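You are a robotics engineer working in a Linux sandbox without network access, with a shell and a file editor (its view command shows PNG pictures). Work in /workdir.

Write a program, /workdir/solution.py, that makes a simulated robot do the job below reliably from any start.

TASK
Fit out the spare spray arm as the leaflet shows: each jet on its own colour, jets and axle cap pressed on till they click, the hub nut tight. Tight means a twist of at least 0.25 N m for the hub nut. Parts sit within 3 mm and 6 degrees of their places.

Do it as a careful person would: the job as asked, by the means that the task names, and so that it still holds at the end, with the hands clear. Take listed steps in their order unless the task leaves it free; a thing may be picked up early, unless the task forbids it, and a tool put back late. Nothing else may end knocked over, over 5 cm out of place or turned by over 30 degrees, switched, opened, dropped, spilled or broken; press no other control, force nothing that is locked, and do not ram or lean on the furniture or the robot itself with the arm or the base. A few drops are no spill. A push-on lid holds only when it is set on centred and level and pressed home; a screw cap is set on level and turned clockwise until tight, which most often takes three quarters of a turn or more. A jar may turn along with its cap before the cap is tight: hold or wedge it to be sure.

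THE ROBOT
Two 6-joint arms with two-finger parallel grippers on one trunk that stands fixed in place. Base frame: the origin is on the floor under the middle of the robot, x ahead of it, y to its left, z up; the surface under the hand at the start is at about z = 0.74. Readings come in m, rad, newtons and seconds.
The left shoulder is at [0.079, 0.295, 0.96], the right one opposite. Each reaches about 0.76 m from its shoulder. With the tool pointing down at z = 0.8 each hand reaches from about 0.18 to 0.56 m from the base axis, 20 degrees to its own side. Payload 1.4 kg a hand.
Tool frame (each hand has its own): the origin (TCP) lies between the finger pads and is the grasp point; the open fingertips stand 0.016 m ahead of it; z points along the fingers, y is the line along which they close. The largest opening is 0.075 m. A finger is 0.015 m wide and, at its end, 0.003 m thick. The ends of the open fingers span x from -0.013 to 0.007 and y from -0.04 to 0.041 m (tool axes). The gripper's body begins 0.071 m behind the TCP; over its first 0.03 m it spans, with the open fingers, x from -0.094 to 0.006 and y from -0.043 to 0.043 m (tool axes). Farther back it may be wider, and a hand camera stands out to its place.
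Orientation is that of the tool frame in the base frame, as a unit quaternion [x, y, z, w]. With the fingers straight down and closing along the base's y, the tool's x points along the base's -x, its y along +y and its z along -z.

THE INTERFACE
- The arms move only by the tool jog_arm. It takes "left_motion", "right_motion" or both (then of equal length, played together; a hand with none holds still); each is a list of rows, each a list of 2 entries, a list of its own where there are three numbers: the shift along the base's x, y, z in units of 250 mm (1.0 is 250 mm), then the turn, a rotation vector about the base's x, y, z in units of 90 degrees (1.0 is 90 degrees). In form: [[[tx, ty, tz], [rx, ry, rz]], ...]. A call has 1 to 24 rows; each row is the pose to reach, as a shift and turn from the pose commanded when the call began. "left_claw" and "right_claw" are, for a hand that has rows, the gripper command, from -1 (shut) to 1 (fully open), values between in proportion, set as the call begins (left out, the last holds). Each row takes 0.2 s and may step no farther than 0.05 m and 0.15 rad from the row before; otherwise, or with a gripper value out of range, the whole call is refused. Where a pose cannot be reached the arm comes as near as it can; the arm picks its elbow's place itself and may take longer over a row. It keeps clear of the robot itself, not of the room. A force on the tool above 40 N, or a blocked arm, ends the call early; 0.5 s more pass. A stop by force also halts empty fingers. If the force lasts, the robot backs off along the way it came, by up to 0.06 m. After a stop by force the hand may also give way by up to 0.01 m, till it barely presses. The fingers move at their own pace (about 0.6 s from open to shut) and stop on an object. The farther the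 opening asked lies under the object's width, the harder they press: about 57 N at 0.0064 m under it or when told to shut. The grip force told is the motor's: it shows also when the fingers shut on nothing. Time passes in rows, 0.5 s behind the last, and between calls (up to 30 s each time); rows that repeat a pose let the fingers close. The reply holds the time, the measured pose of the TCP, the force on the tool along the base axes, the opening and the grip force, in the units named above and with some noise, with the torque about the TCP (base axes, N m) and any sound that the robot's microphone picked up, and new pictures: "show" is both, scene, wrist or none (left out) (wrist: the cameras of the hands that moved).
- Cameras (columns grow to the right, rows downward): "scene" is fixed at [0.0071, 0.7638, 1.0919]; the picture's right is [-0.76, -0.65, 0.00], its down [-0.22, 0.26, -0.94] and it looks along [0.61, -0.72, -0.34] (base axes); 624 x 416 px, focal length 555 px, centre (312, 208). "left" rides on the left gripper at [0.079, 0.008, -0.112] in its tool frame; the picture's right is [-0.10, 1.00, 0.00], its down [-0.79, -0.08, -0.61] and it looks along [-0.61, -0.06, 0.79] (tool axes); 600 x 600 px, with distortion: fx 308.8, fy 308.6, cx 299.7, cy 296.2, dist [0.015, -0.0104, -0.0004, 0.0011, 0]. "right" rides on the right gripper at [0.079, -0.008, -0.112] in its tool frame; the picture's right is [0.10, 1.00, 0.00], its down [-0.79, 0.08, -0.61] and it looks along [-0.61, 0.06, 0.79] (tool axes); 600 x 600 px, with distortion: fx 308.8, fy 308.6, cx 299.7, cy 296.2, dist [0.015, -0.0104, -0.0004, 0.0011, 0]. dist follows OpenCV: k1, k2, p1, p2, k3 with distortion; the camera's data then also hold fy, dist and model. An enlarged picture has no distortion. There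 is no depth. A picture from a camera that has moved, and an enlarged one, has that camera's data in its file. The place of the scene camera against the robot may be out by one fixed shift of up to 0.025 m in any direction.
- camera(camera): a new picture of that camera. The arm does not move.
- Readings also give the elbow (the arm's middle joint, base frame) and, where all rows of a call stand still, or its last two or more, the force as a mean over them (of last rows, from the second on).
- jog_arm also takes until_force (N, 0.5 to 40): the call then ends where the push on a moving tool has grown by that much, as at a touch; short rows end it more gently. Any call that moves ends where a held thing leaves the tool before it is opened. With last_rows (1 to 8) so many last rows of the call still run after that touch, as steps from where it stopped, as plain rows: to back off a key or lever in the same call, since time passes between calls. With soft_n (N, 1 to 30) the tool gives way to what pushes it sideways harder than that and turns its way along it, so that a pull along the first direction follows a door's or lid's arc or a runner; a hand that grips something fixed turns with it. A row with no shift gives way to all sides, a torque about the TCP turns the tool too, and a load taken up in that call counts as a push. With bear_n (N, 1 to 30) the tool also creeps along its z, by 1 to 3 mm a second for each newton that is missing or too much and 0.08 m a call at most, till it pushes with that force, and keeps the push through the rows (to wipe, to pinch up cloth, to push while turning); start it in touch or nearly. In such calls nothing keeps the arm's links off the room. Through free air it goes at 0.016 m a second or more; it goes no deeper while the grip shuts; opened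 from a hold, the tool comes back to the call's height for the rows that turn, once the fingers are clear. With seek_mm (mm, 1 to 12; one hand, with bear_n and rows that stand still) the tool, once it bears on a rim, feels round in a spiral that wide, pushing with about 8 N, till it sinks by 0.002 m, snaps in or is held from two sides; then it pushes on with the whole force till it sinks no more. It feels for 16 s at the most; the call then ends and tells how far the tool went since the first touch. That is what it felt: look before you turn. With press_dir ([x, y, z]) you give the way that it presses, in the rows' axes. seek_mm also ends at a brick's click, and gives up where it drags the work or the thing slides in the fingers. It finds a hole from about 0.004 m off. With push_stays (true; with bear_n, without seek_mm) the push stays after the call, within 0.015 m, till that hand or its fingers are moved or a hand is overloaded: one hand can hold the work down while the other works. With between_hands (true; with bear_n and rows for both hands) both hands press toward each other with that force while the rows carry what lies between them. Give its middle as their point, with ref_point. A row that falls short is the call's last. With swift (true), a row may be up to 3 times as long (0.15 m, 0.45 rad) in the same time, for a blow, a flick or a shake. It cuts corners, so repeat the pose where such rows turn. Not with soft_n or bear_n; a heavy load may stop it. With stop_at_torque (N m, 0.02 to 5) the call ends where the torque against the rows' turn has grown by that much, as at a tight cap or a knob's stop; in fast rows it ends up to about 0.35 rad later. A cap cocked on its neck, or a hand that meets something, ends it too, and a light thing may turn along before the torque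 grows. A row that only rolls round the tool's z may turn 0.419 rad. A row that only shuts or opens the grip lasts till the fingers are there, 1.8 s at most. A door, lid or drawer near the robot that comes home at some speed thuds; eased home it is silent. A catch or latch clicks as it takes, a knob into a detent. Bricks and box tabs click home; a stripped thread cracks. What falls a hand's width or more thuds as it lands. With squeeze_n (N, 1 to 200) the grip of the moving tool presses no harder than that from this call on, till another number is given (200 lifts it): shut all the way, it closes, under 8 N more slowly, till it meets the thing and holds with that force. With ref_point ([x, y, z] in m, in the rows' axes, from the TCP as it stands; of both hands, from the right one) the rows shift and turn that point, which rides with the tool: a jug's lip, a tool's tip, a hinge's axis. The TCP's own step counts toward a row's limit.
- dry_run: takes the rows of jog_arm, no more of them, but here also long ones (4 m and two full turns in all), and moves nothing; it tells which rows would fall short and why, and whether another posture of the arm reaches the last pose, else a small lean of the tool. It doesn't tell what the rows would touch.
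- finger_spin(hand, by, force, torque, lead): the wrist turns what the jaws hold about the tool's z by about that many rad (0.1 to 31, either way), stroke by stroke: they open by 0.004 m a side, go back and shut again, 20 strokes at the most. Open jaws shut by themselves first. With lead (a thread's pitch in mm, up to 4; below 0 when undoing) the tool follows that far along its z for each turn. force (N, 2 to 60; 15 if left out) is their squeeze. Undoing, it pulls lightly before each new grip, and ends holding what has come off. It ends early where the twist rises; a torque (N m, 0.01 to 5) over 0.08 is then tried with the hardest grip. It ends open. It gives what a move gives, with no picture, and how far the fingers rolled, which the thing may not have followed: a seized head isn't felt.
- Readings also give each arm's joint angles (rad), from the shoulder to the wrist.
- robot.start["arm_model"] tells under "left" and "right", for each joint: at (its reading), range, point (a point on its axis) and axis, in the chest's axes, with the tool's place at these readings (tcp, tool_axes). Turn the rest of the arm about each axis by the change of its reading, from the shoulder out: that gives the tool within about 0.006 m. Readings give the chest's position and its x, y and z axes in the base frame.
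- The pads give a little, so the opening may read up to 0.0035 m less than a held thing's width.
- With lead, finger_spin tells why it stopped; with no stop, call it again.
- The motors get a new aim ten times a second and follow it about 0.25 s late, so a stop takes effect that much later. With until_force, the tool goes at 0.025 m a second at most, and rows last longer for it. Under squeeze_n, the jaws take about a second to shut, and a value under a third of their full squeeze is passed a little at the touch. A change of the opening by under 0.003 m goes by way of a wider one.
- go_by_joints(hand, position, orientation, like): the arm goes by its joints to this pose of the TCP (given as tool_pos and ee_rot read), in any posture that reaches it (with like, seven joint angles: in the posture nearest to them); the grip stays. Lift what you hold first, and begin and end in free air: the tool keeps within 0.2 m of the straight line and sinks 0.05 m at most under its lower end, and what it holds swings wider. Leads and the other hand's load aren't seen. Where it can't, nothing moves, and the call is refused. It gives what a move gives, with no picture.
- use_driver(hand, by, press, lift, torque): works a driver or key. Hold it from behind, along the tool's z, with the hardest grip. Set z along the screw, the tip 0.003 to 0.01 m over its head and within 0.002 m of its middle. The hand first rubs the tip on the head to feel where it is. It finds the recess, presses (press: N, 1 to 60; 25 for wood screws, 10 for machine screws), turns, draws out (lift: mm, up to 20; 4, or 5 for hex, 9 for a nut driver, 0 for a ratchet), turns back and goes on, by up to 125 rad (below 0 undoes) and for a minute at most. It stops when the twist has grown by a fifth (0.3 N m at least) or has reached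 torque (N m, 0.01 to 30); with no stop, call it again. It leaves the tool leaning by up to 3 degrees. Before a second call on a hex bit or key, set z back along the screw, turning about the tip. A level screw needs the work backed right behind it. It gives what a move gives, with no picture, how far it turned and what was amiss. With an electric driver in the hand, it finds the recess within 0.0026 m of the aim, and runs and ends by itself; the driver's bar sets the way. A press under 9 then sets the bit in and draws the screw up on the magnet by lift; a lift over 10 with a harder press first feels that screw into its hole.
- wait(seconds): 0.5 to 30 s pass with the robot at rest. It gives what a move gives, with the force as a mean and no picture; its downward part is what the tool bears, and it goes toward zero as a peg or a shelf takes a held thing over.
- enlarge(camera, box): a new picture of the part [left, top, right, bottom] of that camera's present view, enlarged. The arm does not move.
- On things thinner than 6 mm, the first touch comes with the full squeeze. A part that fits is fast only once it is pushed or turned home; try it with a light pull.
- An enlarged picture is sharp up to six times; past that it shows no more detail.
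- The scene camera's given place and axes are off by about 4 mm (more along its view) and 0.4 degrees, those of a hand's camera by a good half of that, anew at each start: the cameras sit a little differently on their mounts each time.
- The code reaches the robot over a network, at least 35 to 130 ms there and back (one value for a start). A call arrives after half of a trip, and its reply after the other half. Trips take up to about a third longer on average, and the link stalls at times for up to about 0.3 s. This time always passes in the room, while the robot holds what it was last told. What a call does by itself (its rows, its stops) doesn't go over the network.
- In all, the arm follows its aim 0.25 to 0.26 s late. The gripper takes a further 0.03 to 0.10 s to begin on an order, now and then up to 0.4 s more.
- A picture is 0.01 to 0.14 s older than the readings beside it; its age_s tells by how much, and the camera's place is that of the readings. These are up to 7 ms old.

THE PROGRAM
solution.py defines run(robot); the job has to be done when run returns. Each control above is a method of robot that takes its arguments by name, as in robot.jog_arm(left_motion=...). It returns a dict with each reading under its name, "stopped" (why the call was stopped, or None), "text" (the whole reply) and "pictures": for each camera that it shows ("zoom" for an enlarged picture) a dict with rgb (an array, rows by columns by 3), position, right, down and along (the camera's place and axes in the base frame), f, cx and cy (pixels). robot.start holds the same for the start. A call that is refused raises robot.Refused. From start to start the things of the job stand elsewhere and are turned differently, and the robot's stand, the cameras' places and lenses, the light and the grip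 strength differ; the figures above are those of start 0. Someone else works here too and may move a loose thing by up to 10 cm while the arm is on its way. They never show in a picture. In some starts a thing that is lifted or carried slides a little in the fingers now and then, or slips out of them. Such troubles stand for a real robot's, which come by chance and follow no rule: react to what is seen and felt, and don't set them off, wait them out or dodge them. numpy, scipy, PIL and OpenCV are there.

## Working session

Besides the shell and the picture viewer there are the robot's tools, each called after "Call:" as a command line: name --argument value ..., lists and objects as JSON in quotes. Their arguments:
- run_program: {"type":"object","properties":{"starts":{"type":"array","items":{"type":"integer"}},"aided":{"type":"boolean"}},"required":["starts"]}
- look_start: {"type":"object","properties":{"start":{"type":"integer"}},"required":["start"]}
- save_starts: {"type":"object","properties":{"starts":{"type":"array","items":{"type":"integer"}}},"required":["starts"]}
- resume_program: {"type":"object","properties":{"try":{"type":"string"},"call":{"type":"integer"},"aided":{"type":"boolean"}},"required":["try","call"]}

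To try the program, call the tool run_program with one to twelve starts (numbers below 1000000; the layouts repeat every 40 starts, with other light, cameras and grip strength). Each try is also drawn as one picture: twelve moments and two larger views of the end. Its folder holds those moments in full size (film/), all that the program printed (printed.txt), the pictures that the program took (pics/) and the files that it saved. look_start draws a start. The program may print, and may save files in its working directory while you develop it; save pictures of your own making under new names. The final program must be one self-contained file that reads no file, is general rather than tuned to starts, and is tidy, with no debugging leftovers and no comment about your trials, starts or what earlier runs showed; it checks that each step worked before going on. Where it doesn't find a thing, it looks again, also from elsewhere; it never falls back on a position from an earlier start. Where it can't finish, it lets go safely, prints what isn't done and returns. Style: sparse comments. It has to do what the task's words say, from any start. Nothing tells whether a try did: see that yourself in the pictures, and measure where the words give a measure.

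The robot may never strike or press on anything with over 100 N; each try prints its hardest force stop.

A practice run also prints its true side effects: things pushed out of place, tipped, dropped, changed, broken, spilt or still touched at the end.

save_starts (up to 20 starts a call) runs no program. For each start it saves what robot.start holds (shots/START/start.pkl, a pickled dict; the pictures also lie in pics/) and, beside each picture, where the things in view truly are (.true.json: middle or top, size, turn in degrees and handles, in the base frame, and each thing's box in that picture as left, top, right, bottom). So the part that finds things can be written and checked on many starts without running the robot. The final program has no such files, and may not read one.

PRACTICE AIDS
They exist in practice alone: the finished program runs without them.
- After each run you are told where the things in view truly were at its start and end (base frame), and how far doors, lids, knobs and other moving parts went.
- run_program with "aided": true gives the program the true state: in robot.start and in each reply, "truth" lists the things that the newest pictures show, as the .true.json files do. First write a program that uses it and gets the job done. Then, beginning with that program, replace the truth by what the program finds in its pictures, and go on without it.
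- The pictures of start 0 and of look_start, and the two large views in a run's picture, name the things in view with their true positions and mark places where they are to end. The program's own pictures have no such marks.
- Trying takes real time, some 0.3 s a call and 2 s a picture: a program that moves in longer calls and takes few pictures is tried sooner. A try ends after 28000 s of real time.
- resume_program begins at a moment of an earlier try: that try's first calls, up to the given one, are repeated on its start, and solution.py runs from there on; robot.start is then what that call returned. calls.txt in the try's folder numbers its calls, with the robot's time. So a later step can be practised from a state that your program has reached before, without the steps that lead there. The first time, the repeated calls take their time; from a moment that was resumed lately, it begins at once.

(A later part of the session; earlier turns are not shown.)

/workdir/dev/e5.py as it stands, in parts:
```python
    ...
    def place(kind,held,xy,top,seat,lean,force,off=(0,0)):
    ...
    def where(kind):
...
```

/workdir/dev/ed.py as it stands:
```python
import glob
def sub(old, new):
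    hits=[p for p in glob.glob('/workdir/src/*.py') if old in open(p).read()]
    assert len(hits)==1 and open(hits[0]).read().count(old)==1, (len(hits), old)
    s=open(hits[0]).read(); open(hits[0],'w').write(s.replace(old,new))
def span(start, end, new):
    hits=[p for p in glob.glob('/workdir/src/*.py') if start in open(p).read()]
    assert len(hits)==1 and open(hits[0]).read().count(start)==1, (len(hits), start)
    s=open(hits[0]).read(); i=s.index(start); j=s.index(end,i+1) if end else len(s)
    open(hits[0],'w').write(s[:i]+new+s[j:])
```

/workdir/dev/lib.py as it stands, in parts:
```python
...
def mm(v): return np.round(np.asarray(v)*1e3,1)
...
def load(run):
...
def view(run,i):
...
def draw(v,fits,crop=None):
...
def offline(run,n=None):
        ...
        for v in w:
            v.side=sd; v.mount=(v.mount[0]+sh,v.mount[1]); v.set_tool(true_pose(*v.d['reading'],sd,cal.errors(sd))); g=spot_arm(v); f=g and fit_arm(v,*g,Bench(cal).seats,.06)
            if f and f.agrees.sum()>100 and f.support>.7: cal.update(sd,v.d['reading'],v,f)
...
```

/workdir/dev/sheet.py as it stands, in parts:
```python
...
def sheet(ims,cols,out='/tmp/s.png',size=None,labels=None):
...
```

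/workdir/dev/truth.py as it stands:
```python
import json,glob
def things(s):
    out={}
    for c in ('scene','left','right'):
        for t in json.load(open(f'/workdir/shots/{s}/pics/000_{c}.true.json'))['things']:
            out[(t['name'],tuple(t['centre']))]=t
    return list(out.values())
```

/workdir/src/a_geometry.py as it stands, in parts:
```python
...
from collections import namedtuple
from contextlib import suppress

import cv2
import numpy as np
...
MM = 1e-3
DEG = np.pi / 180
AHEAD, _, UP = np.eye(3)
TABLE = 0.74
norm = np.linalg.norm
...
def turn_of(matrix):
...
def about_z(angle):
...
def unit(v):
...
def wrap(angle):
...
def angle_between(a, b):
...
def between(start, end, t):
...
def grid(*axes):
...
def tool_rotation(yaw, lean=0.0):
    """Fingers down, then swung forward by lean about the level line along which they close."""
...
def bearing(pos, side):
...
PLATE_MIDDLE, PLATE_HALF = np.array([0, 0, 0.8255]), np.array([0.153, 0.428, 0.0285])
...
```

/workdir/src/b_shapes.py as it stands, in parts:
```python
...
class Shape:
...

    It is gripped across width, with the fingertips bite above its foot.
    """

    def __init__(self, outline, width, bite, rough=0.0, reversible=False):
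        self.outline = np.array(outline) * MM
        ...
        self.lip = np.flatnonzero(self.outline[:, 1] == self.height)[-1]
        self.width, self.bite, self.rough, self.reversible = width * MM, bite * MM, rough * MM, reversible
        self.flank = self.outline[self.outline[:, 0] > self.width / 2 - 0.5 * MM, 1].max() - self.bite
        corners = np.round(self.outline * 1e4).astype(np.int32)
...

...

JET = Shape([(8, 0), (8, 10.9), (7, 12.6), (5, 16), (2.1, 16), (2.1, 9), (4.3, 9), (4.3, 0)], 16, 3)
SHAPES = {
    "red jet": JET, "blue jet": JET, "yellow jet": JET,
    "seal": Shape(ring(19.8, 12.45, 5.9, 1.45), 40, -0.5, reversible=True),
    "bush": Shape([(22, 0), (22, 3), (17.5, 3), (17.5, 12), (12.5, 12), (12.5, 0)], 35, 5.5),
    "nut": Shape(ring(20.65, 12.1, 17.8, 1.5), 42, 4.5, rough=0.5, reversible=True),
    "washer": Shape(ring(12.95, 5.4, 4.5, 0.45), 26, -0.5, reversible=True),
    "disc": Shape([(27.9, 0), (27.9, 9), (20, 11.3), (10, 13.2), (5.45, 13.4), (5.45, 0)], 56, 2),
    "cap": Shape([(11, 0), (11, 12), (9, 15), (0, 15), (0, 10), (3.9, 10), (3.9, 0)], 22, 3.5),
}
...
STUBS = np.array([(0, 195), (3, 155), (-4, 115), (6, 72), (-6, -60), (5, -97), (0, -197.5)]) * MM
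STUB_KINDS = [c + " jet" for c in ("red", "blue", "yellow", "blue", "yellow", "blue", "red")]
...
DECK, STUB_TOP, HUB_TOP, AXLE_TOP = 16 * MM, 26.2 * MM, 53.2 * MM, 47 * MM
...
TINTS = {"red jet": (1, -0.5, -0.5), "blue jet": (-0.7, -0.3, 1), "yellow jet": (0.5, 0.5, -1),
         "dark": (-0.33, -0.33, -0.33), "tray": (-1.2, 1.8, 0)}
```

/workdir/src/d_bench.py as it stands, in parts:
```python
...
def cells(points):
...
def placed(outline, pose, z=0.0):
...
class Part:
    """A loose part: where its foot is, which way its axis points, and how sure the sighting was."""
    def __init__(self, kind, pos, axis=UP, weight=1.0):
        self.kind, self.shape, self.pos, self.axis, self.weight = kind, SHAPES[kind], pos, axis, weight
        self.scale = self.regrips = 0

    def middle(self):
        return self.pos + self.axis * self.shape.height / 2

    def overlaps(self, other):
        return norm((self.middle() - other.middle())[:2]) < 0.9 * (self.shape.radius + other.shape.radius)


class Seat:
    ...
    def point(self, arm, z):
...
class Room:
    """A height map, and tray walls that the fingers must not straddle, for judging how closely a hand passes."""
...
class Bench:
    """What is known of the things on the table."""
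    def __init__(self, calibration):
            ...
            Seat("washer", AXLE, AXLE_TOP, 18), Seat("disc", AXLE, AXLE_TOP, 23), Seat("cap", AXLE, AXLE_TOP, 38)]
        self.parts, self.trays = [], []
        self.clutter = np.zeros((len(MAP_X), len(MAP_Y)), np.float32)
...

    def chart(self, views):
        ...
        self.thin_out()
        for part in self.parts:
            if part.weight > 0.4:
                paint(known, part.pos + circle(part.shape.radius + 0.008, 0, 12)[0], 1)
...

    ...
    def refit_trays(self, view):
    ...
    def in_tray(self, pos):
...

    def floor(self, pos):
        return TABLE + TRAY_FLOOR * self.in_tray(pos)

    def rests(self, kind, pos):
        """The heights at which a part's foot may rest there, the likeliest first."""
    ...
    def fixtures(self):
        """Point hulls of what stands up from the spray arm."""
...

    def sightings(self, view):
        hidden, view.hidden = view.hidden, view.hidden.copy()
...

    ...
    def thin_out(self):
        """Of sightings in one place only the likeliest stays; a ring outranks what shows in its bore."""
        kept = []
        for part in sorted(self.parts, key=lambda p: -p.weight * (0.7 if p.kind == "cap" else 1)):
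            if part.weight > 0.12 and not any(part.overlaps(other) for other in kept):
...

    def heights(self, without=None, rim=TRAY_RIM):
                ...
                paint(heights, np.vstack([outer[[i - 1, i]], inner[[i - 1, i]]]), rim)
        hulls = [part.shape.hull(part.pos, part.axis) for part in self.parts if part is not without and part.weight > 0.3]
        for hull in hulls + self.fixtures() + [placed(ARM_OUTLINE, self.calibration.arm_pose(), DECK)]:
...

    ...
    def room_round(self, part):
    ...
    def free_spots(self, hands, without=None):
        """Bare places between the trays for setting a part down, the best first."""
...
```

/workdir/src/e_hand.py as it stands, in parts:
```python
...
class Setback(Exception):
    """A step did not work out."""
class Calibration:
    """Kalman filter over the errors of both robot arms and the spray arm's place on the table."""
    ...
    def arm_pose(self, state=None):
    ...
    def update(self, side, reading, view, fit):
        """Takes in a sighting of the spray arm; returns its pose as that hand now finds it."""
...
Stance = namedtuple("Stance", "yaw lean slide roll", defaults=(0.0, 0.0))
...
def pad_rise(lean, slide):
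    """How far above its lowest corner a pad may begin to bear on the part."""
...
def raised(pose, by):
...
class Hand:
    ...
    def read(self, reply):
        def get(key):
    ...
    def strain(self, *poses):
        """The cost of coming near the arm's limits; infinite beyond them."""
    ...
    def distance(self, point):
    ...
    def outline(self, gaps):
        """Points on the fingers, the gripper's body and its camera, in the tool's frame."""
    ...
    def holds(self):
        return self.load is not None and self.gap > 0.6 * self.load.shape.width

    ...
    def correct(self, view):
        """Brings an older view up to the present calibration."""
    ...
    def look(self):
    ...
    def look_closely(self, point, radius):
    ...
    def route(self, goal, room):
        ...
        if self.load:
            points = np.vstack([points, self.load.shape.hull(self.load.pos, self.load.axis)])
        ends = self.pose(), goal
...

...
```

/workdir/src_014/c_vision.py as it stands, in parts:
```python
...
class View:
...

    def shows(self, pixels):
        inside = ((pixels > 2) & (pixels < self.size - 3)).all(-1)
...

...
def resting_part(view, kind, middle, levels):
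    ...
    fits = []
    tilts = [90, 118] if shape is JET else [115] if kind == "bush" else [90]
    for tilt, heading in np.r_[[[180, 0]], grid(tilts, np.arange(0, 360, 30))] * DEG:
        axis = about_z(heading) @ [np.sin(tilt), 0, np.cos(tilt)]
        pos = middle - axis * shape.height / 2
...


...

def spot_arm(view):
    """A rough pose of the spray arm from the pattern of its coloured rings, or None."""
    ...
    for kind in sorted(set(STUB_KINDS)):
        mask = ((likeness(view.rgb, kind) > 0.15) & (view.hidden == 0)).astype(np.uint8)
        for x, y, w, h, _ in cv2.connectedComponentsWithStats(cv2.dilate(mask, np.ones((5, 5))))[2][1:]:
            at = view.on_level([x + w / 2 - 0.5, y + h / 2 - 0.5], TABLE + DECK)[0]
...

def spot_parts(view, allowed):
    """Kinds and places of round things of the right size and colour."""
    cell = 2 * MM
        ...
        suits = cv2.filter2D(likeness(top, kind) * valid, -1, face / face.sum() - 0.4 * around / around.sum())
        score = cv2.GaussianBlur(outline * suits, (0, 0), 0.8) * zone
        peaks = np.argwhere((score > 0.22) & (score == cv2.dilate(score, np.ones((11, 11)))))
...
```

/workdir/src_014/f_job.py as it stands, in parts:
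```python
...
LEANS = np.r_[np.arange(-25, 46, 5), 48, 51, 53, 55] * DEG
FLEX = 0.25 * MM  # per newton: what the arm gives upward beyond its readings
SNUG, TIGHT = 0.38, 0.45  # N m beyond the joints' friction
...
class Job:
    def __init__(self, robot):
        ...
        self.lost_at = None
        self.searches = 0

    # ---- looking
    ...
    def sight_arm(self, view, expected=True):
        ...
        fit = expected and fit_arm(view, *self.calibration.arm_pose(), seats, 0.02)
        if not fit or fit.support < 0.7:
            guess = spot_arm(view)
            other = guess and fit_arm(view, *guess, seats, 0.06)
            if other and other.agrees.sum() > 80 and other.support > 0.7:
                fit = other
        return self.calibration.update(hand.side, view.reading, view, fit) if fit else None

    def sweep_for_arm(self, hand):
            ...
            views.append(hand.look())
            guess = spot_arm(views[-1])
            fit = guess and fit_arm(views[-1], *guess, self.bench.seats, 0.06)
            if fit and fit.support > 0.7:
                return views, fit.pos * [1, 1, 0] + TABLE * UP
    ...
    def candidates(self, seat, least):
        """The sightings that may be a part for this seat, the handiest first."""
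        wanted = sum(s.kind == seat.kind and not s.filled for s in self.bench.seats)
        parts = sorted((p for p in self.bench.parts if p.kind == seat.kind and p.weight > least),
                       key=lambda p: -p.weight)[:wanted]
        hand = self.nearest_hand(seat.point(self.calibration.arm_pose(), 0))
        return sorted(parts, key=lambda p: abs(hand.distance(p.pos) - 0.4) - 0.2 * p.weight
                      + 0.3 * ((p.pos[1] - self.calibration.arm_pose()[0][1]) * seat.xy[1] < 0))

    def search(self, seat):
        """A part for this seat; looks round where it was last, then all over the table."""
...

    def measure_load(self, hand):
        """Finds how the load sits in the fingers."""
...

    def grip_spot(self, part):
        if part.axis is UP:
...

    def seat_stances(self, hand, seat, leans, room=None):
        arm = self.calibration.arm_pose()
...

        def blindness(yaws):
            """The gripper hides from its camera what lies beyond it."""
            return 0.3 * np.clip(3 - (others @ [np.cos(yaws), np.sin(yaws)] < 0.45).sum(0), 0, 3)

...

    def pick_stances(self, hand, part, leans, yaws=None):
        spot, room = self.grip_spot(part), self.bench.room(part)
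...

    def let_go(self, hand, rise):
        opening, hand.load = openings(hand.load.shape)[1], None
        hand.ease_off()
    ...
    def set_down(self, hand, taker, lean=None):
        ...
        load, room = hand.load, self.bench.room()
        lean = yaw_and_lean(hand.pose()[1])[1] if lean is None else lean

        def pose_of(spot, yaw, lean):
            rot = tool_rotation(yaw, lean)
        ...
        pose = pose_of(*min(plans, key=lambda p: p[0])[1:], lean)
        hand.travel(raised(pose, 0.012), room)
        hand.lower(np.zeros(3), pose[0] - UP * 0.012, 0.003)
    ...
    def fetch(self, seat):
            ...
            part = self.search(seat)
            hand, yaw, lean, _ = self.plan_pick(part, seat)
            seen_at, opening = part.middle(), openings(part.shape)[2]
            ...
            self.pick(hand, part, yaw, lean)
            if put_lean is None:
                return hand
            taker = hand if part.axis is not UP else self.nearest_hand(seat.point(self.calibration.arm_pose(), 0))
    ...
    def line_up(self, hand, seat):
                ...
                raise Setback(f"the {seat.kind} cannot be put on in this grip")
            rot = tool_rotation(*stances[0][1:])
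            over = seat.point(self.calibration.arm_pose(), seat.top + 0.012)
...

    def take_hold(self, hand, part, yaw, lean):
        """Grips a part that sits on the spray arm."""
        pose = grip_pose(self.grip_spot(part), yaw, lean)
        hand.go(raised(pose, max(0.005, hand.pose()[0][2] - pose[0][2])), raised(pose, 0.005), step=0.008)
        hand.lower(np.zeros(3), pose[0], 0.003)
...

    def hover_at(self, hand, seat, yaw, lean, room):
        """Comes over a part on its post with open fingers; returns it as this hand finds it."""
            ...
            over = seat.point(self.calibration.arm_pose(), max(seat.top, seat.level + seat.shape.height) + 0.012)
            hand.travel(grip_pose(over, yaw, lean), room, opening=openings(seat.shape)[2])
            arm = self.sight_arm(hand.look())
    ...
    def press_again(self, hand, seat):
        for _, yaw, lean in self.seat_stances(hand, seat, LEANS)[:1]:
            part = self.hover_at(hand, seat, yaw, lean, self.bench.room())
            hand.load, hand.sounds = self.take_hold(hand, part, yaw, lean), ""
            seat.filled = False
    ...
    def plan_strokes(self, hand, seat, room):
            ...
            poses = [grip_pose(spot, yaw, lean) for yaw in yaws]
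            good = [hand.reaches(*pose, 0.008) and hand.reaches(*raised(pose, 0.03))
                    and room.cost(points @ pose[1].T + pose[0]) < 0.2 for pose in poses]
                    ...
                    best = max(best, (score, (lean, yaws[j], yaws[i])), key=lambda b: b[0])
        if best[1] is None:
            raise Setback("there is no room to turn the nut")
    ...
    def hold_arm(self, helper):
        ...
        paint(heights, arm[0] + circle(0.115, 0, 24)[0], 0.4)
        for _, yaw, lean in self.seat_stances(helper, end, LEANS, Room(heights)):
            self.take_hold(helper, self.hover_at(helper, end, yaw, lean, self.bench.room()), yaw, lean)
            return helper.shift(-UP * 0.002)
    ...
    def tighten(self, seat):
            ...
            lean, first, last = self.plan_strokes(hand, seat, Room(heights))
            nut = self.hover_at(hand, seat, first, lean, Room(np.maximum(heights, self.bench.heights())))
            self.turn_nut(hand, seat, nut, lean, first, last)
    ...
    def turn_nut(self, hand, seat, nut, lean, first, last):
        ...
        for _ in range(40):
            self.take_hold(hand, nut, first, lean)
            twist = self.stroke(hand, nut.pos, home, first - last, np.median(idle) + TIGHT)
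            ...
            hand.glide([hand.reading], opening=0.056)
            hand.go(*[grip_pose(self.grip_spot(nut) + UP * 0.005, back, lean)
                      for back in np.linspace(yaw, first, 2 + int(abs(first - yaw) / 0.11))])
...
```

View /tmp/s.png

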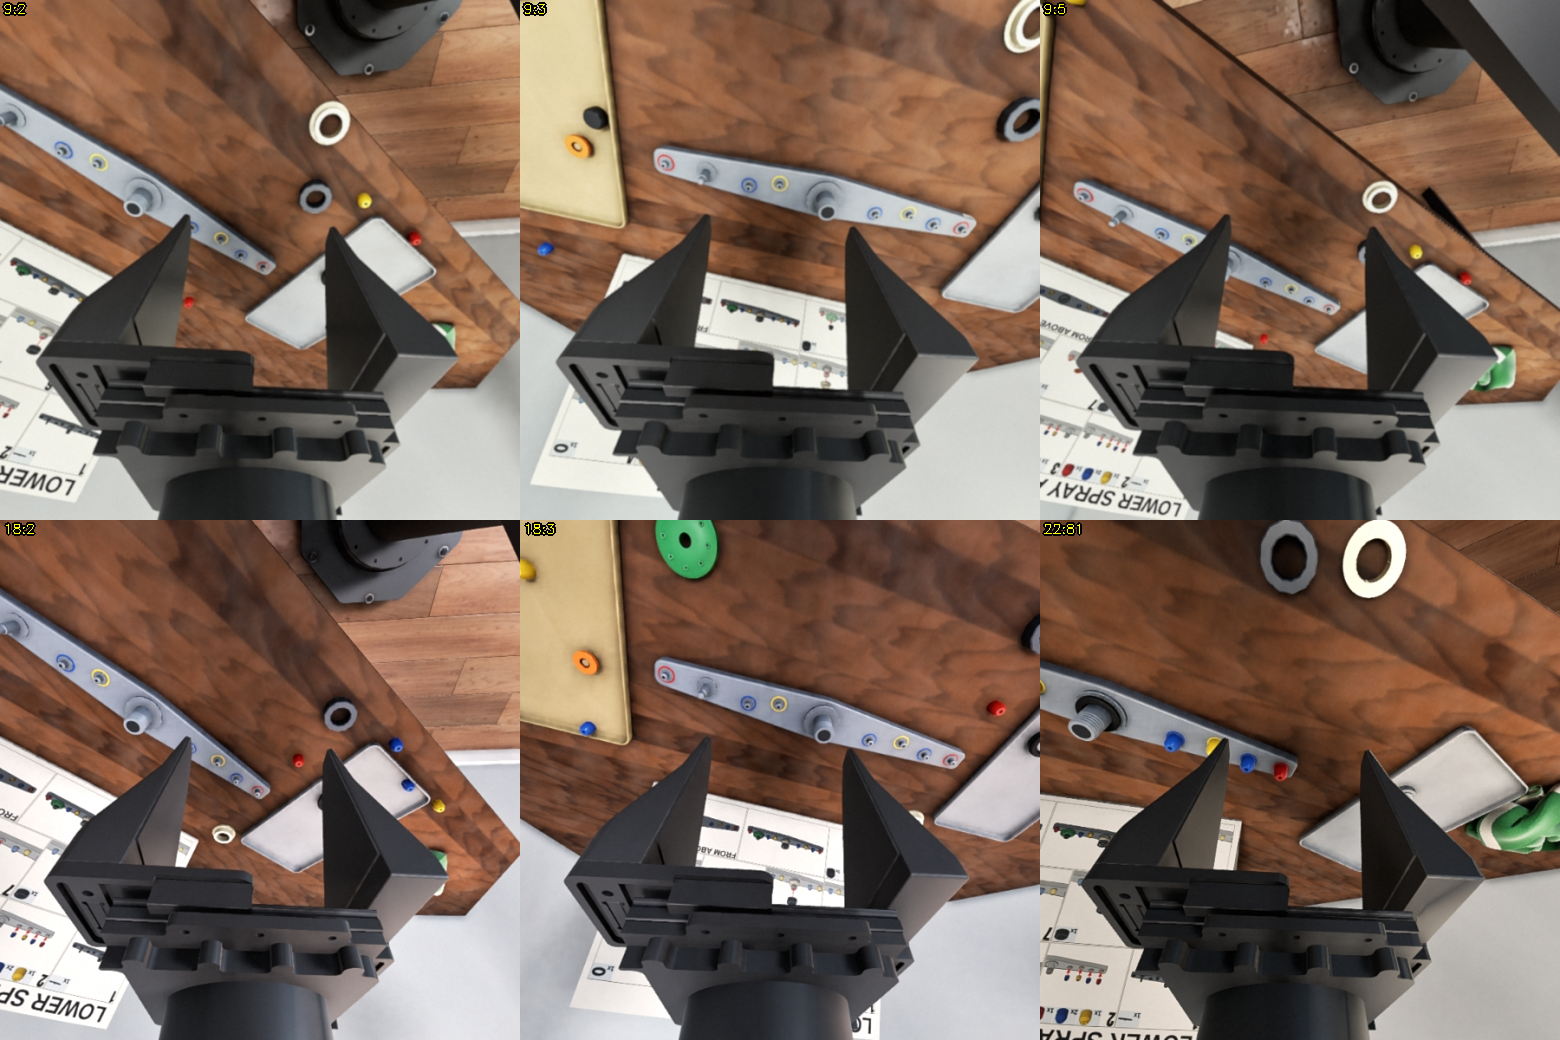

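```bash
cd /workdir/dev && cat > armrec.py <<'E'
from lib import *
import multiprocessing
def one(run):
    V=load(run); T=things(int(run.split('start')[1])%40); a=[t for t in T if t['name']=='spare spray arm'][0]; s=''
    for i in range(min(18,len(V))):
        v=view(run,i); n=v.shows(v.project(placed(STUBS,(np.r_[a['centre'][:2],TABLE],np.eye(3)),DECK))).sum()
        g=spot_arm(v); f=g and fit_arm(v,*g,Bench(Calibration()).seats,.06)
        ok=lambda p,r: norm(p[:2]-a['centre'][:2])<.09 and r[0,0]>.95
        c='-' if not g else ('X' if f and f.support>.7 else 'x') if not ok(*g) else '#' if f and f.support>.7 and f.agrees.sum()>80 else 'f' if f else 'g'
        s+='%d%s '%(n,c)
    return run.ljust(12)+s
if __name__=='__main__':
    runs=[r.split('/')[-1] for a in sys.argv[1].split(',') for r in sorted(glob.glob(f'/workdir/runs/{a}_*'))]
    cv2.setNumThreads(1); o='\n'.join(multiprocessing.Pool(2).map(one,runs,1))
    if len(sys.argv)>2: print(o)
    print({c:o.count(c) for c in '#fg-xX'})
E
python3 armrec.py 012,014; python3 - <<'E'
from ed import *
sub('''        mask = ((likeness(view.rgb, kind) > 0.15) & (view.hidden == 0)).astype(np.uint8)
''','''        tint = cv2.GaussianBlur(np.log(view.rgb + 40) @ np.float32(TINTS[kind]), (0, 0), 0.7)
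        pale_ring = cv2.morphologyEx(tint, cv2.MORPH_TOPHAT, np.ones((7, 7))) > 0.13
        mask = ((pale_ring | (likeness(view.rgb, kind) > 0.15)) & (view.hidden == 0)).astype(np.uint8)
''')
E
python3 armrec.py 012,014 v
```

```text
{'#': 131, 'f': 1, 'g': 2, '-': 118, 'x': 8, 'X': 0}
012_start30 5# 1- 7# 2# 1- 0- 3x 7# 3# 3# 5# 5# 4# 0- 1x 6# 5# 6# 
012_start7  6# 3# 3# 4# 6# 1- 0- 2x 6# 4# 5# 6# 4# 1x 0- 1x 6# 5# 
012_start8  7# 7# 6# 2- 0- 0- 0x 6# 3# 6# 7# 2# 0- 0- 1- 3# 5# 5# 
014_start1  3# 4# 7# 2- 1- 0- 3f 7# 3# 4# 5# 4# 4# 0- 4# 7# 4# 7# 
014_start11 6# 7# 6# 2x 0- 0- 0- 6# 4# 2x 4# 4# 3# 1- 0- 6# 4# 6# 
014_start13 5# 3# 5# 5# 4# 3- 3# 5# 2- 0- 2# 6# 4# 5# 6# 3# 1x 0- 
014_start18 3# 4# 5# 7# 6# 1- 0- 0x 6# 3# 2# 4# 4# 3# 4# 4# 5# 2- 
014_start19 7# 6# 5# 2# 0- 0- 0- 7# 3# 4# 4# 2X 1- 0- 1- 3# 5# 6# 
014_start22 3# 3# 5# 4# 1- 0x 0x 6# 3# 2- 4# 4# 2- 0x 6# 7# 6# 6# 
014_start25 3f 2- 5# 6# 1- 0x 0x 6# 3# 2- 4# 4# 4# 2- 0x 6# 6# 6# 
014_start33 6# 7# 6# 3# 0- 0- 0- 6# 3# 3# 6# 3# 3# 0- 3# 2g 5# 5# 
014_start36 6# 7# 5# 2# 0- 0- 0- 7# 3# 3# 5# 1- 0- 1- 2# 6# 5# 4# 
014_start6  5# 3# 6# 5# 2x 1x 3# 6# 4# 5x 6# 4# 3# 0- 4# 6# 6# 4# 
014_start7  6# 3# 3# 4# 6# 1- 0- 2x 6# 4# 5# 6# 4# 1x 0- 0- 6# 5# 
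014_start9  4# 3# 5# 7# 4# 7# 3# 4# 
{'#': 178, 'f': 2, 'g': 1, '-': 57, 'x': 21, 'X': 1}
```

```bash
cd /workdir/dev && python3 - <<'E'
from lib import *
ims=[]
for run,i in (('014_start19',11),('014_start6',9),('014_start36',14)):
    v=view(run,i); g=spot_arm(v); f=fit_arm(v,*g,Bench(Calibration()).seats,.06); print(mm(g[0]),turn_of(g[1])/DEG,f and (f.support,f.agrees.sum(),mm(f.pos)))
    im=draw(v,[f] if f else []); cv2.polylines(im,[v.project(placed(ARM_OUTLINE,g,DECK)).astype(np.int32)],True,(255,255,0)); ims.append(im)
sheet(ims,3,size=500)
E
```

```text
[430.1 198.6 761.6] [  0.     0.   -23.19] (np.float64(0.7272727272727273), np.int64(80), array([436.3, 203.1, 748.7]))
[ 539.  -143.7  731. ] [ 0.    0.   -1.74] None
[379.6 -94.4 738.3] [0.   0.   1.75] (np.float64(1.0), np.int64(144), array([377.1, -95.2, 740.1]))
```

View /tmp/s.png

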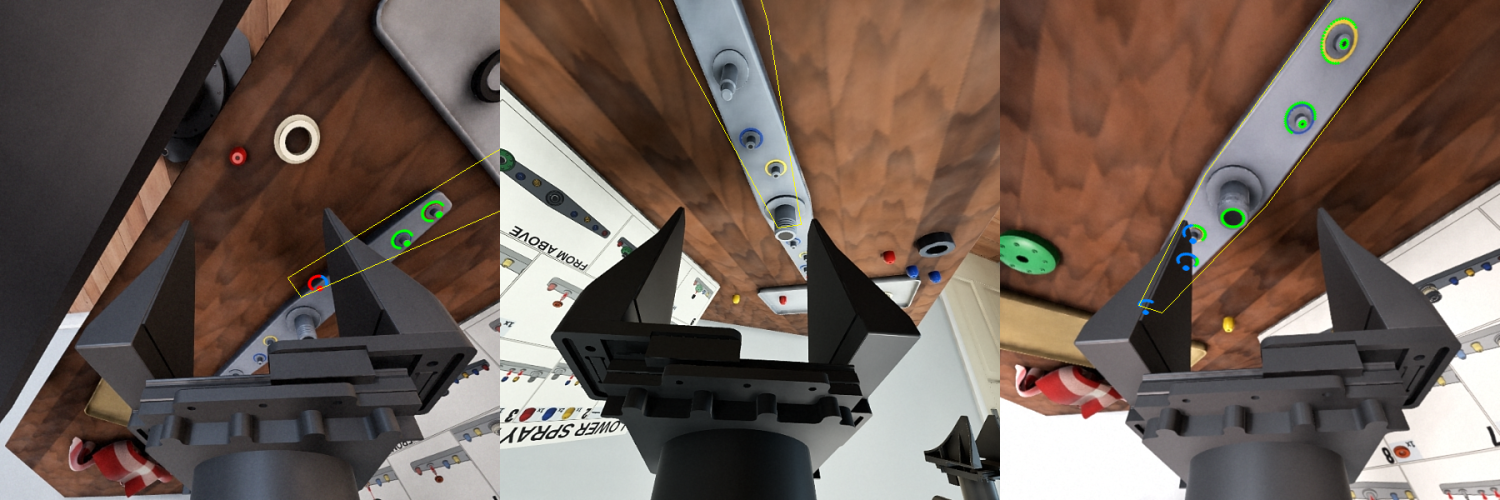

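```bash
cd /workdir/dev && python3 - <<'E'
from ed import *
span('def spot_arm(view):','def spot_parts','''def spot_rings(view):
    """Kinds and places, as complex numbers, of coloured rings and jets on a grey ground."""
    kinds, grey = sorted(set(STUB_KINDS)), likeness(view.rgb, "grey")
    tints = cv2.GaussianBlur(np.log(view.rgb + 40) @ np.float32([TINTS[kind] for kind in kinds]).T, (0, 0), 0.7)
    lines = cv2.morphologyEx(tints, cv2.MORPH_TOPHAT, np.ones((7, 7)))
    for i, kind in enumerate(kinds):
        mask = (lines[..., i] >= lines.max(-1).clip(0.13)) | (likeness(view.rgb, kind) > 0.15)
        mask = cv2.dilate(np.uint8(mask & (view.hidden == 0)), np.ones((5, 5)))
        for x, y, w, h, _ in cv2.connectedComponentsWithStats(mask)[2][1:]:
            at = view.on_level([x + w / 2 - 0.5, y + h / 2 - 0.5], TABLE + DECK)[0]
            ground = grey[max(0, y - 3):y + h + 3, max(0, x - 3):x + w + 3]
            if 0.01 < (max(w, h) - 4) / view.scale(at) < 0.045 and ground.mean() > 0.25:
                yield kind, complex(at[0], at[1])


def spot_arm(view, seats):
    """The spray arm anywhere in a view, found by the pattern of its rings, or None."""
    spots = list(spot_rings(view))
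    places = np.array([place for _, place in spots])
    suits = np.array([[kind == wanted for kind, _ in spots] for wanted in STUB_KINDS])
    model, pairs = STUBS[:, 0] + 1j * STUBS[:, 1], np.argwhere(suits)
    guesses = []
    for i, a in pairs:
        for j, b in pairs[pairs[:, 0] > i]:
            gain = (places[a] - places[b]) / (model[i] - model[j])
            if 0.82 < abs(gain) < 1.2:
                origin = places[a] - gain * model[i]
                misses = np.where(suits, np.abs((origin + gain * model)[:, None] - places), 1).min(1)
                guesses.append((np.maximum(0, 1 - (misses / 0.012) ** 2).sum() - 2 * abs(abs(gain) - 1), origin, gain))
    fits = []
    for score, origin, gain in sorted(guesses, key=lambda guess: -guess[0])[:8]:
        deck = view.pos + (np.array([origin.real, origin.imag, TABLE + DECK]) - view.pos) / abs(gain)
        fit = score > 2.4 and fit_arm(view, deck - DECK * UP, about_z(np.angle(gain)), seats, 0.06)
        if fit and fit.agrees.sum() > 90 and fit.support > 0.75:
            body = view.project(grid([-0.01, 0.01], np.arange(-0.2, 0.201, 0.01), [DECK]) @ fit.rot.T + fit.pos)
            if (likeness(view.sample(body), "grey") - 0.5)[view.shows(body)].sum() > 0:
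                fits.append(fit)
    return max(fits, key=lambda fit: fit.agrees.sum() * fit.support, default=None)


''')
s=open('armrec.py').read().replace("g=spot_arm(v); f=g and fit_arm(v,*g,Bench(Calibration()).seats,.06)","S=Bench(Calibration()).seats\n        for s_,l in zip(S,V[i].get('seats',[])): s_.filled=bool(l); s_.level=l or s_.level\n        if V[i].get('load'): k,p,ax=V[i]['load']; v.hide_part(SHAPES[k],v.tool[0]+v.tool[1]@p,v.tool[1]@ax)\n        f=spot_arm(v,S); g=f and (f.pos,f.rot)").replace("for i in range(min(18,len(V))):","for i in (range(min(18,len(V))) if 'L' not in sys.argv else [i for i in range(18,min(len(V),170)) if 'dist' in V[i]['pic']][::3]):")
open('armrec.py','w').write(s)
s=open('lib.py').read().replace("g=spot_arm(v); f=g and fit_arm(v,*g,Bench(cal).seats,.06)","f=spot_arm(v,Bench(cal).seats)"); open('lib.py','w').write(s)
E
time python3 armrec.py 012,014; python3 armrec.py 014 L
```

```text
{'#': 176, 'f': 0, 'g': 0, '-': 84, 'x': 0, 'X': 0}
014_start1  1- 1- 1- 0- 2- 0- 4# 3# 4# 4# 0- 1- 4# 3# 3# 3- 4# 2- 3# 3- 3# 
014_start11 5# 4# 6# 6# 6# 5# 4# 3# 
014_start13 0- 5# 4# 6# 6# 7# 4# 7# 6# 1- 3# 2# 6# 6# 6# 4# 4- 3# 3# 5# 2# 6# 
014_start18 0- 5# 4# 2- 4- 4- 6# 5# 4# 0- 3# 6# 4# 2- 6# 2# 2# 2# 3# 3# 3- 3# 
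014_start19 1- 0- 5# 7# 0- 0- 1- 1- 1- 1- 0- 
014_start22 2- 0- 4- 2- 0- 6# 4# 0- 3# 2- 2- 6# 0- 4# 0- 1- 0- 0- 0- 4# 3# 0- 0- 0- 6# 4# 3# 7# 4# 0- 0- 6# 2- 2- 6# 0- 0- 0- 0- 
014_start25 7# 6# 6# 4# 
014_start33 1- 0- 7- 4# 2- 5- 3- 1X 0- 3- 3- 4- 5- 
014_start36 4# 
014_start6  5# 1- 0- 6# 6# 7# 5# 4# 4- 3# 3# 3# 6# 6# 6# 6# 5# 5# 3# 
014_start7  4# 4# 5# 6# 6# 7# 7# 2- 5# 5# 5# 3# 3# 3# 3# 4# 3- 4# 
014_start9  
{'#': 106, 'f': 0, 'g': 0, '-': 71, 'x': 0, 'X': 1}
real	0m31.916s
user	0m58.685s
sys	0m3.392s
```

```bash
cd /workdir/dev && cat > p2.py <<'E'
from ed import *
# vision
span('''    tilts = [90, 118] if shape''','''        axis = about_z(heading) @ [np.sin(tilt)''','''    for tilt, heading in np.vstack([[180, 0]] * (not shape.reversible) + [grid(shape.tilts, np.arange(0, 360, 30))]) * DEG:
''')
sub('''    It is gripped across width, with the fingertips bite above its foot.
''','''    It is gripped across width, with the fingertips bite above its foot. Fallen, it may lie at one of the tilts.
''')
sub('def __init__(self, outline, width, bite, rough=0.0','def __init__(self, outline, width, bite, tilts, rough=0.0')
sub('''        self.width, self.bite, self.rough, self.reversible = width * MM, bite * MM, rough * MM, reversible
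''','''        self.width, self.bite, self.rough = width * MM, bite * MM, rough * MM
        self.tilts, self.reversible = tilts, reversible
''')
sub('(4.3, 0)], 16, 3)','(4.3, 0)], 16, 3, [90, 118])')
sub('40, -0.5, rev','40, -0.5, [22], rev'); sub('35, 5.5)','35, 5.5, [22, 115, 158])'); sub('42, 4.5, rough','42, 4.5, [22, 90], rough')
sub('26, -0.5, rev','26, -0.5, [28], rev'); sub('56, 2)','56, 2, [18, 165])'); sub('22, 3.5)','22, 3.5, [90])')
sub('def spot_parts(view, allowed):','def spot_parts(view, allowed, wanted):')
sub('''"""Kinds and places of round things of the right size and colour."""''','''"""Kinds and places of round things of the right size and colour; the wanted kind need not look round."""''')
sub('''        score = cv2.GaussianBlur(outline * suits, (0, 0), 0.8) * zone''','''        score = cv2.GaussianBlur((outline + 0.4 * (kind == wanted)) * suits, (0, 0), 0.8) * zone''')
sub('''    def shows(self, pixels):''','''    def without(self, hulls, margin):
        """A copy of the view in which these point hulls are masked."""
        view = copy(self)
        view.hidden = self.hidden.copy()
        for hull in hulls:
            if self.depth(hull).min() > 0.03:
                view.hide(hull, margin)
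        return view

    def shows(self, pixels):''')
sub('from contextlib import suppress\n','from contextlib import suppress\nfrom copy import copy\n')
# bench
sub('self.parts, self.trays = [], []','self.parts, self.refuted, self.trays = [], [], []')
sub('''    def floor(self, pos):
        return TABLE + TRAY_FLOOR * self.in_tray(pos)
''','''    def walls_before(self, view, pos):
        """Point hulls of the pieces of tray wall that may hide a part's foot."""
        for origin, rot in self.trays:
            at, eye = ((point[:2] - origin[:2]) @ rot[:2, :2] for point in (pos, view.pos))
            for axis, sign in grid([0, 1], [1, -1]):
                wall = sign * (TRAY_HALF[axis] - TRAY_WALL / 2)
                if (at[axis] - wall) * (eye[axis] - wall) < 0 and abs(at[axis] - wall) < 0.05:
                    spans = list(np.clip(at + [[-0.05], [0.05]], -TRAY_HALF, TRAY_HALF).T)
                    spans[axis] = wall - TRAY_WALL / 2, wall + TRAY_WALL / 2
                    yield grid(*spans, [TRAY_FLOOR, TRAY_RIM]) @ rot.T + origin

    def floor(self, pos):
        deck = np.float32(placed(ARM_OUTLINE, self.calibration.arm_pose())[:, :2])
        on_deck = cv2.pointPolygonTest(deck, pos[:2].tolist(), False) > 0
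        return TABLE + (DECK if on_deck else TRAY_FLOOR * self.in_tray(pos))
''')
span('    def sightings(self, view):','        for part in self.parts:\n            same = [p for p in fresh','''    def find_resting(self, view, kind, middle):
        fit = resting_part(view.without(self.walls_before(view, middle), MM), kind, middle, self.rests(kind, middle))
        return fit and Part(kind, fit.pos, UP if fit.rot[2, 2] > np.cos(8 * DEG) else fit.rot[:, 2], fit.quality**2)

    def sightings(self, view, wanted=None):
        """The loose parts in a view; the wanted kind is found however it lies."""
        view, parts = view.without(self.fixtures(), 3 * MM), []
        for kind, xy in spot_parts(view, lambda xy: ~self.crowded[cells(xy)] & (xy[:, 0] > PLATE_HALF[0]), wanted):
            foot = np.r_[xy, self.rests(kind, xy)[0]]
            fit = fit_part(view.without(self.walls_before(view, foot), 0), kind, foot, UP, 0.005, [0.01] * 5 + [0.002],
                           foot[2] == self.floor(xy))
            part = Part(kind, fit.pos, UP, fit.quality**2)
            if kind == wanted and fit.quality < 0.75:
                part = self.find_resting(view, kind, foot) or part
            if part.weight > 0.2:
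                part.scale = view.scale(fit.pos) * fit.shown.mean() ** 2
                part.weight /= 1 + sum(other.kind == kind and other.overlaps(part) for other in self.refuted)
                parts.append(part)
        return parts

    def refute(self, part):
        self.parts.remove(part)
        self.refuted.append(part)

    def still_wanted(self, kind):
        return sum(seat.kind == kind and not seat.filled for seat in self.seats)

    def scan(self, view, wanted):
        """Brings the trays and parts up to date with a new view."""
        self.refit_trays(view)
        fresh = sorted(self.sightings(view, wanted), key=lambda p: -p.weight)
''')
sub('''        kept = []
        for part in sorted(self.parts, key=lambda p: -p.weight * (0.7 if p.kind == "cap" else 1)):''','''        def rank(part):
            return -part.weight * (0.7 if part.kind == "cap" else 1) * (1 if self.still_wanted(part.kind) else 0.2)

        kept = []
        for part in sorted(self.parts, key=rank):''')
sub('''        self.scale = self.regrips = 0
''','''        self.scale = self.regrips = 0
        self.width = self.shape.width
''')
sub('self.gap > 0.6 * self.load.shape.width','self.gap > 0.6 * self.load.width')
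sub('''    def overlaps(self, other):''','''    def hull(self):
        return self.shape.hull(self.pos, self.axis)

    def grip_spot(self, roll=0.0):
        """Where the fingers' lowest corner goes for a grip."""
        if self.axis is UP:
            return self.pos + UP * (abs(np.sin(roll)) * (self.width / 2 + 2 * MM) + MM if roll else self.shape.bite)
        return np.r_[self.middle()[:2], max(self.hull()[:, 2].min() + 2 * MM, self.middle()[2] - 6 * MM)]

    def grip_pose(self, stance):
        return grip_pose(self.grip_spot(stance.roll), *stance)

    def overlaps(self, other):''')
sub('[part.shape.hull(part.pos, part.axis) for part in self.parts','[part.hull() for part in self.parts')
sub('self.load.shape.hull(self.load.pos, self.load.axis)','self.load.hull()')
# job
sub('''FLEX = 0.25''','''SLIDES = np.arange(-7.5, 5.1, 2.5) * MM
FLEX = 0.25''')
sub('''        self.searches = 0
''','''        self.sweeps = 0
        self.failed_grips = []
''')
span('''        if not fit or fit.support < 0.7:
            guess''','        return self.calibration.update(','''        if not fit or fit.support < 0.7:
            fit = spot_arm(view, seats) or fit
''')
sub('''            guess = spot_arm(views[-1])
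            fit = guess and fit_arm(views[-1], *guess, self.bench.seats, 0.06)
            if fit and fit.support > 0.7:''','''            fit = spot_arm(views[-1], self.bench.seats)
            if fit:''')
span('        wanted = sum(s.kind == seat.kind','        hand = self.nearest_hand(seat.point(self.calibration.arm_pose(), 0))\n        return sorted','''        parts = sorted((p for p in self.bench.parts if p.kind == seat.kind and p.weight > least),
                       key=lambda p: -p.weight)[:self.bench.still_wanted(seat.kind)]
''')
span('    def search(self, seat):','    def measure_load','''    def scan_round(self, spot, seat):
        height, aside = ((0.26, 0), (0.21, 30), (0.24, -30))[self.sweeps % 3]
        view = self.look_at(self.nearest_hand(spot), spot, height, aside * DEG)
        if view:
            self.sight_arm(view)
            self.bench.scan(view.hand.correct(view), seat.kind)

    def search(self, seat):
        """A part for this seat; looks round where one was lost, then all over the table."""
        last = hub = self.calibration.arm_pose()[0]
        if self.lost_at is not None:
            last, self.lost_at = np.r_[self.lost_at[:2], TABLE], None
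            self.scan_round(last, seat)
        spots = hub + grid([-0.2, -0.03, 0.16], np.arange(-0.5, 0.51, 0.2) + 0.1 * (self.sweeps % 2), [0])
        for spot in sorted(spots, key=lambda s: norm(s - last) + ((s - hub)[1] * (last - hub)[1] < 0) * 0.1):
            if self.candidates(seat, 0.35) or self.sweeps > 5:
                break
            self.scan_round(spot, seat)
        else:
            self.sweeps += 1
        for part in self.candidates(seat, 0.35) or self.candidates(seat, 0):
            return part
        raise Setback(f"no {seat.kind} is to be seen")

    def examine(self, hand, part):
        """Measures a loose part in a close view, however it lies."""
        view = hand.look_closely(part.middle(), part.shape.radius + 0.02)
        found = self.bench.find_resting(view, part.kind, part.middle())
        if found is None:
            self.bench.refute(part)
            self.lost_at = part.pos
            raise Setback(f"the {part.kind} is not where it was seen")
        part.pos, part.axis, part.weight = found.pos, found.axis, 1.0

''')
span('    def grip_spot(self, part):','    def seat_stances','')
sub('''        def blindness(yaws):''','''        def blindness(stance):''')
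sub('[np.cos(yaws), np.sin(yaws)] < 0.45','[np.cos(stance.yaw), np.sin(stance.yaw)] < 0.45')
span('    def pick_stances(','    def let_go','''    def pick_stances(self, hand, part, leans, yaws=None, roll=0.0):
        spot, room = part.grip_spot(roll), self.bench.room_round(part)
        spot[2] = max(spot[2], self.bench.floor(spot) + 2.5 * MM)
        heading = bearing(spot, hand.side)
        if yaws is None and room.walls:
            square = turn_of(room.walls[0][0][1])[2] + np.arange(-180, 180, 10) * DEG
            yaws = square[np.abs(wrap(square - heading)) < 115 * DEG]
        cramped = room.walls or spot[0] < 0.23 or hand.distance(spot) > 0.66

        def poor_hold(stance):
            return 3 * (pad_rise(stance.lean, stance.slide) / part.shape.flank) ** 2 + 40 * abs(stance.slide)

        return hand.stances(spot, np.linspace(*openings(part.shape)[::2], 1 if roll else 3), room, leans, yaws,
                            SLIDES if cramped and not roll else [0.0], roll, drawback=poor_hold)

    def plan_pick(self, part, seat, present=None):
        """Hand and stance for picking a part, and the lean for setting it down if it needs a new grip."""
        def likeness_to(other):
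            return (hand is other[0]) * max(0, 1 - abs(wrap(stance.yaw - other[1].yaw)) - 2 * abs(stance.lean - other[1].lean))

        plans = []
        for hand in self.hands:
            if hand.distance(part.pos) < 0.77:
                for cost, stance, put_lean in self.carryings(hand, part, seat) if part.axis is UP else self.rightings(hand, part):
                    cost += sum(1.5 * likeness_to(grip) for grip in self.failed_grips if norm(grip[2] - part.pos) < 0.03)
                    if present:
                        cost += 1.5 * (hand is not present[0]) - 0.5 * likeness_to(present)
                    plans.append((cost + 0.3 * (hand is not self.active), hand, stance, put_lean))
        if not plans:
            self.bench.refute(part)
            raise Setback(f"the {part.kind} is out of reach")
        return min(plans, key=lambda plan: plan[0])[1:]

    def carryings(self, hand, part, seat):
        """Ways to take an upright part to its seat, or else to a place in between."""
        seating = {stance.lean: cost for cost, stance in self.seat_stances(hand, seat, LEANS[LEANS < 41 * DEG])}
        detour = 3 + 4 * part.regrips
        for cost, stance in self.pick_stances(hand, part, LEANS):
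            if seating.get(stance.lean, np.inf) < detour:
                yield cost + seating[stance.lean], stance, None
            else:
                yield cost + detour, stance, stance.lean
        # Rolled, the hand keeps its camera off the table and can lean out further.
        if hand.distance(part.pos) > 0.67 and part.width < 0.025:
            for roll in np.array([25, 33, 41, 50]) * DEG * hand.side:
                for cost, stance in self.pick_stances(hand, part, np.arange(55, 69, 1.5) * DEG, roll=roll):
                    yield cost + detour + 6 * roll**2, stance, 52 * DEG

    def rightings(self, hand, part):
        """Ways to tip a fallen part up by a change of lean, or else to move it to a better place."""
        tilt, heading = angle_between(part.axis, UP), np.arctan2(part.axis[1], part.axis[0])
        for way, limit in (1, 52 * DEG), (-1, -58 * DEG):
            yaws = None if tilt > 160 * DEG else [heading + (way < 0) * np.pi]
            for cost, stance in self.pick_stances(hand, part, np.r_[np.r_[-40, -35, -30] * DEG, LEANS], yaws):
                change = np.clip(way * (limit - stance.lean), 0, tilt)
                if tilt - change < 0.75 * np.arctan2(2 * part.shape.radius, part.shape.height):
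                    cost += 4 * (tilt - change) + 8 * max(0, -stance.lean - way * change - 40 * DEG)
                elif tilt > 140 * DEG:
                    cost += 10 * (tilt - change)
                else:
                    cost, change = cost + 10, 0
                yield cost, stance, stance.lean + way * change
        if 80 * DEG < tilt < 125 * DEG:
            for cost, stance in self.pick_stances(hand, part, LEANS, heading + np.array([90, -90]) * DEG):
                yield cost + 12, stance, stance.lean

    def pick(self, hand, part, stance):
        """From above the part: down, shut and up."""
        pose = part.grip_pose(stance)
        flat = part.shape.bite < 0 and part.grip_spot()[2] < self.bench.floor(part.pos) + 4 * MM
        over = hand.nearest_in_reach(*raised(pose, hand.pose()[0][2] - pose[0][2]), 0.0003, 0.002)
        hand.go(over, raised(pose, 0.02), raised(pose, 0.005), step=0.008, opening=openings(part.shape)[2])
        if not hand.lower(np.zeros(3), pose[0] - UP * 0.005 * flat, 0.003):
            hand.ease_off()
            if hand.pose()[0][2] > pose[0][2] + 0.004:
                raise Setback(f"the fingers came down on something beside the {part.kind}")
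        pos, rot = hand.pose()
        hand.grip(0)
        axis, width = part.axis @ rot, np.ptp(part.hull() @ rot[:, 1])
        axis = unit(axis * ([1, 0, 1] if abs(axis[1]) < 0.75 else [0, 1, 0]))
        hand.load = Part(part.kind, (part.middle() - pos) @ rot * [1, 0, 1] - axis * part.shape.height / 2, axis)
        hand.load.width = min(width, part.width)
        if hand.gap > (part.width if part.axis is UP and not stance.roll else width) + 0.6 * MM:
            self.let_go(hand, 0.02)
            raise Setback(f"the fingers did not close on the {part.kind} alone")
        self.bench.parts.remove(part)
        hand.check_load()
        hand.shift(UP * 0.02, step=0.007)
        hand.check_load()

''')
sub('opening, hand.load = openings(hand.load.shape)[1], None','opening, hand.load = hand.load.width + 0.009, None')
span('        def pose_of(spot, yaw, lean):','        hand.travel(raised(pose, 0.012), room)','''        points = np.vstack([load.hull(), hand.outline([load.width])])

        def pose_of(spot, yaw, lean, *_):
            rot = tool_rotation(yaw, lean)
            return spot - np.r_[(rot @ load.middle())[:2], (points @ rot[2]).min()], rot

        plans = [(cost + 0.1 * rank, pose_of(spot, *stance)) for rank, spot in enumerate(self.bench.free_spots([hand, taker]))
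                 for cost, stance in hand.stances(spot + UP * MM, [load.width + 0.009], room, [lean], pose_of=pose_of)]
        if not plans:
            raise Setback(f"there is no room to set the {load.kind} down")
        pose = min(plans, key=lambda plan: plan[0])[1]
''')
sub('''[1] if lean is None else lean

        points''','''[1] if lean is None else lean
        points''')
span('''            hand, yaw, lean, _ = self.plan_pick(part, seat)''','''            if put_lean is None:
                return hand''','''            hand, stance, _ = self.plan_pick(part, seat)
            seen_at, opening = part.middle(), openings(part.shape)[2]
            over = hand.nearest_in_reach(*raised(part.grip_pose(stance), 0.06))
            self.use(hand).travel(over, self.bench.room(), opening=opening + 0.02)
            self.bench.scan(hand.look(), part.kind)
            if part not in self.candidates(seat, 0):
                self.lost_at = seen_at
                continue
            for _ in range(3):
                rise = max(part.hull()[:, 2].max() + 0.012, TABLE + 0.036) - part.grip_spot()[2]
                over = hand.nearest_in_reach(*raised(part.grip_pose(stance), rise))
                self.use(hand).travel(over, self.bench.room(), opening=opening)
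                self.examine(hand, part)
                hand, stance, put_lean = self.plan_pick(part, seat, (hand, stance))
                if hand is self.active and norm(turn_of(part.grip_pose(stance)[1] @ hand.pose()[1].T)) < 13 * DEG:
                    break
            else:
                continue
            self.failed_grips.append((hand, stance, part.pos))
            self.pick(hand, part, stance)
            self.failed_grips.pop()
''')
sub('rot = tool_rotation(*stances[0][1:])','rot = tool_rotation(*stances[0][1][:2])')
sub('''    def take_hold(self, hand, part, yaw, lean):''','''    def take_hold(self, hand, part, stance):''')
sub('''        pose = grip_pose(self.grip_spot(part), yaw, lean)
        hand.go(raised(pose, max(''','''        pose = part.grip_pose(stance)
        hand.go(raised(pose, max(''')
sub('def hover_at(self, hand, seat, yaw, lean, room):','def hover_at(self, hand, seat, stance, room):')
sub('hand.travel(grip_pose(over, yaw, lean), room, opening','hand.travel(grip_pose(over, *stance), room, opening')
sub('''        for _, yaw, lean in self.seat_stances(hand, seat, LEANS)[:1]:
            part = self.hover_at(hand, seat, yaw, lean, self.bench.room())
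            hand.load, hand.sounds = self.take_hold(hand, part, yaw, lean), ""''','''        for _, stance in self.seat_stances(hand, seat, LEANS)[:1]:
            part = self.hover_at(hand, seat, stance, self.bench.room())
            hand.load, hand.sounds = self.take_hold(hand, part, stance), ""''')
span('            good = [hand.reaches','        if best[1] is None:','''            costs = [hand.strain(pose, raised(pose, 0.03)) + room.cost(points @ pose[1].T + pose[0]) for pose in poses]
            for i, j in grid(*[np.arange(len(yaws))] * 2):
                if 2 < j - i <= 11 and max(costs[i:j + 1]) < 0.35:
                    score = 3 + yaws[j] - yaws[i] - 2 * lean - 0.1 * abs(yaws[i] + yaws[j]) - 2 * max(costs[i:j + 1])
                    best = max(best, (score, (lean, yaws[j], yaws[i])), key=lambda b: b[0])
''')
sub('''        for _, yaw, lean in self.seat_stances(helper, end, LEANS, Room(heights)):
            self.take_hold(helper, self.hover_at(helper, end, yaw, lean, self.bench.room()), yaw, lean)''','''        for _, stance in self.seat_stances(helper, end, LEANS, Room(heights)):
            self.take_hold(helper, self.hover_at(helper, end, stance, self.bench.room()), stance)''')
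sub('self.hover_at(hand, seat, first, lean, Room','self.hover_at(hand, seat, Stance(first, lean), Room')
sub('self.take_hold(hand, nut, first, lean)','self.take_hold(hand, nut, Stance(first, lean))')
sub('grip_pose(self.grip_spot(nut) + UP * 0.005, back, lean)','raised(nut.grip_pose(Stance(back, lean)), 0.005)')
E
python3 p2.py && rm p2.py; grep -n 'reaches\b\|within_reach\|self.grip_spot(\|room(part' ../src/*.py | head
```

```text
../src/c_vision.py:144:    def __init__(self, view, model, pos, rot, spread, reaches, start=None, blur=0.35, axes=np.eye(3)):
../src/c_vision.py:148:        for reach in reaches:
../src/d_bench.py:65:        return grip_pose(self.grip_spot(stance.roll), *stance)
```

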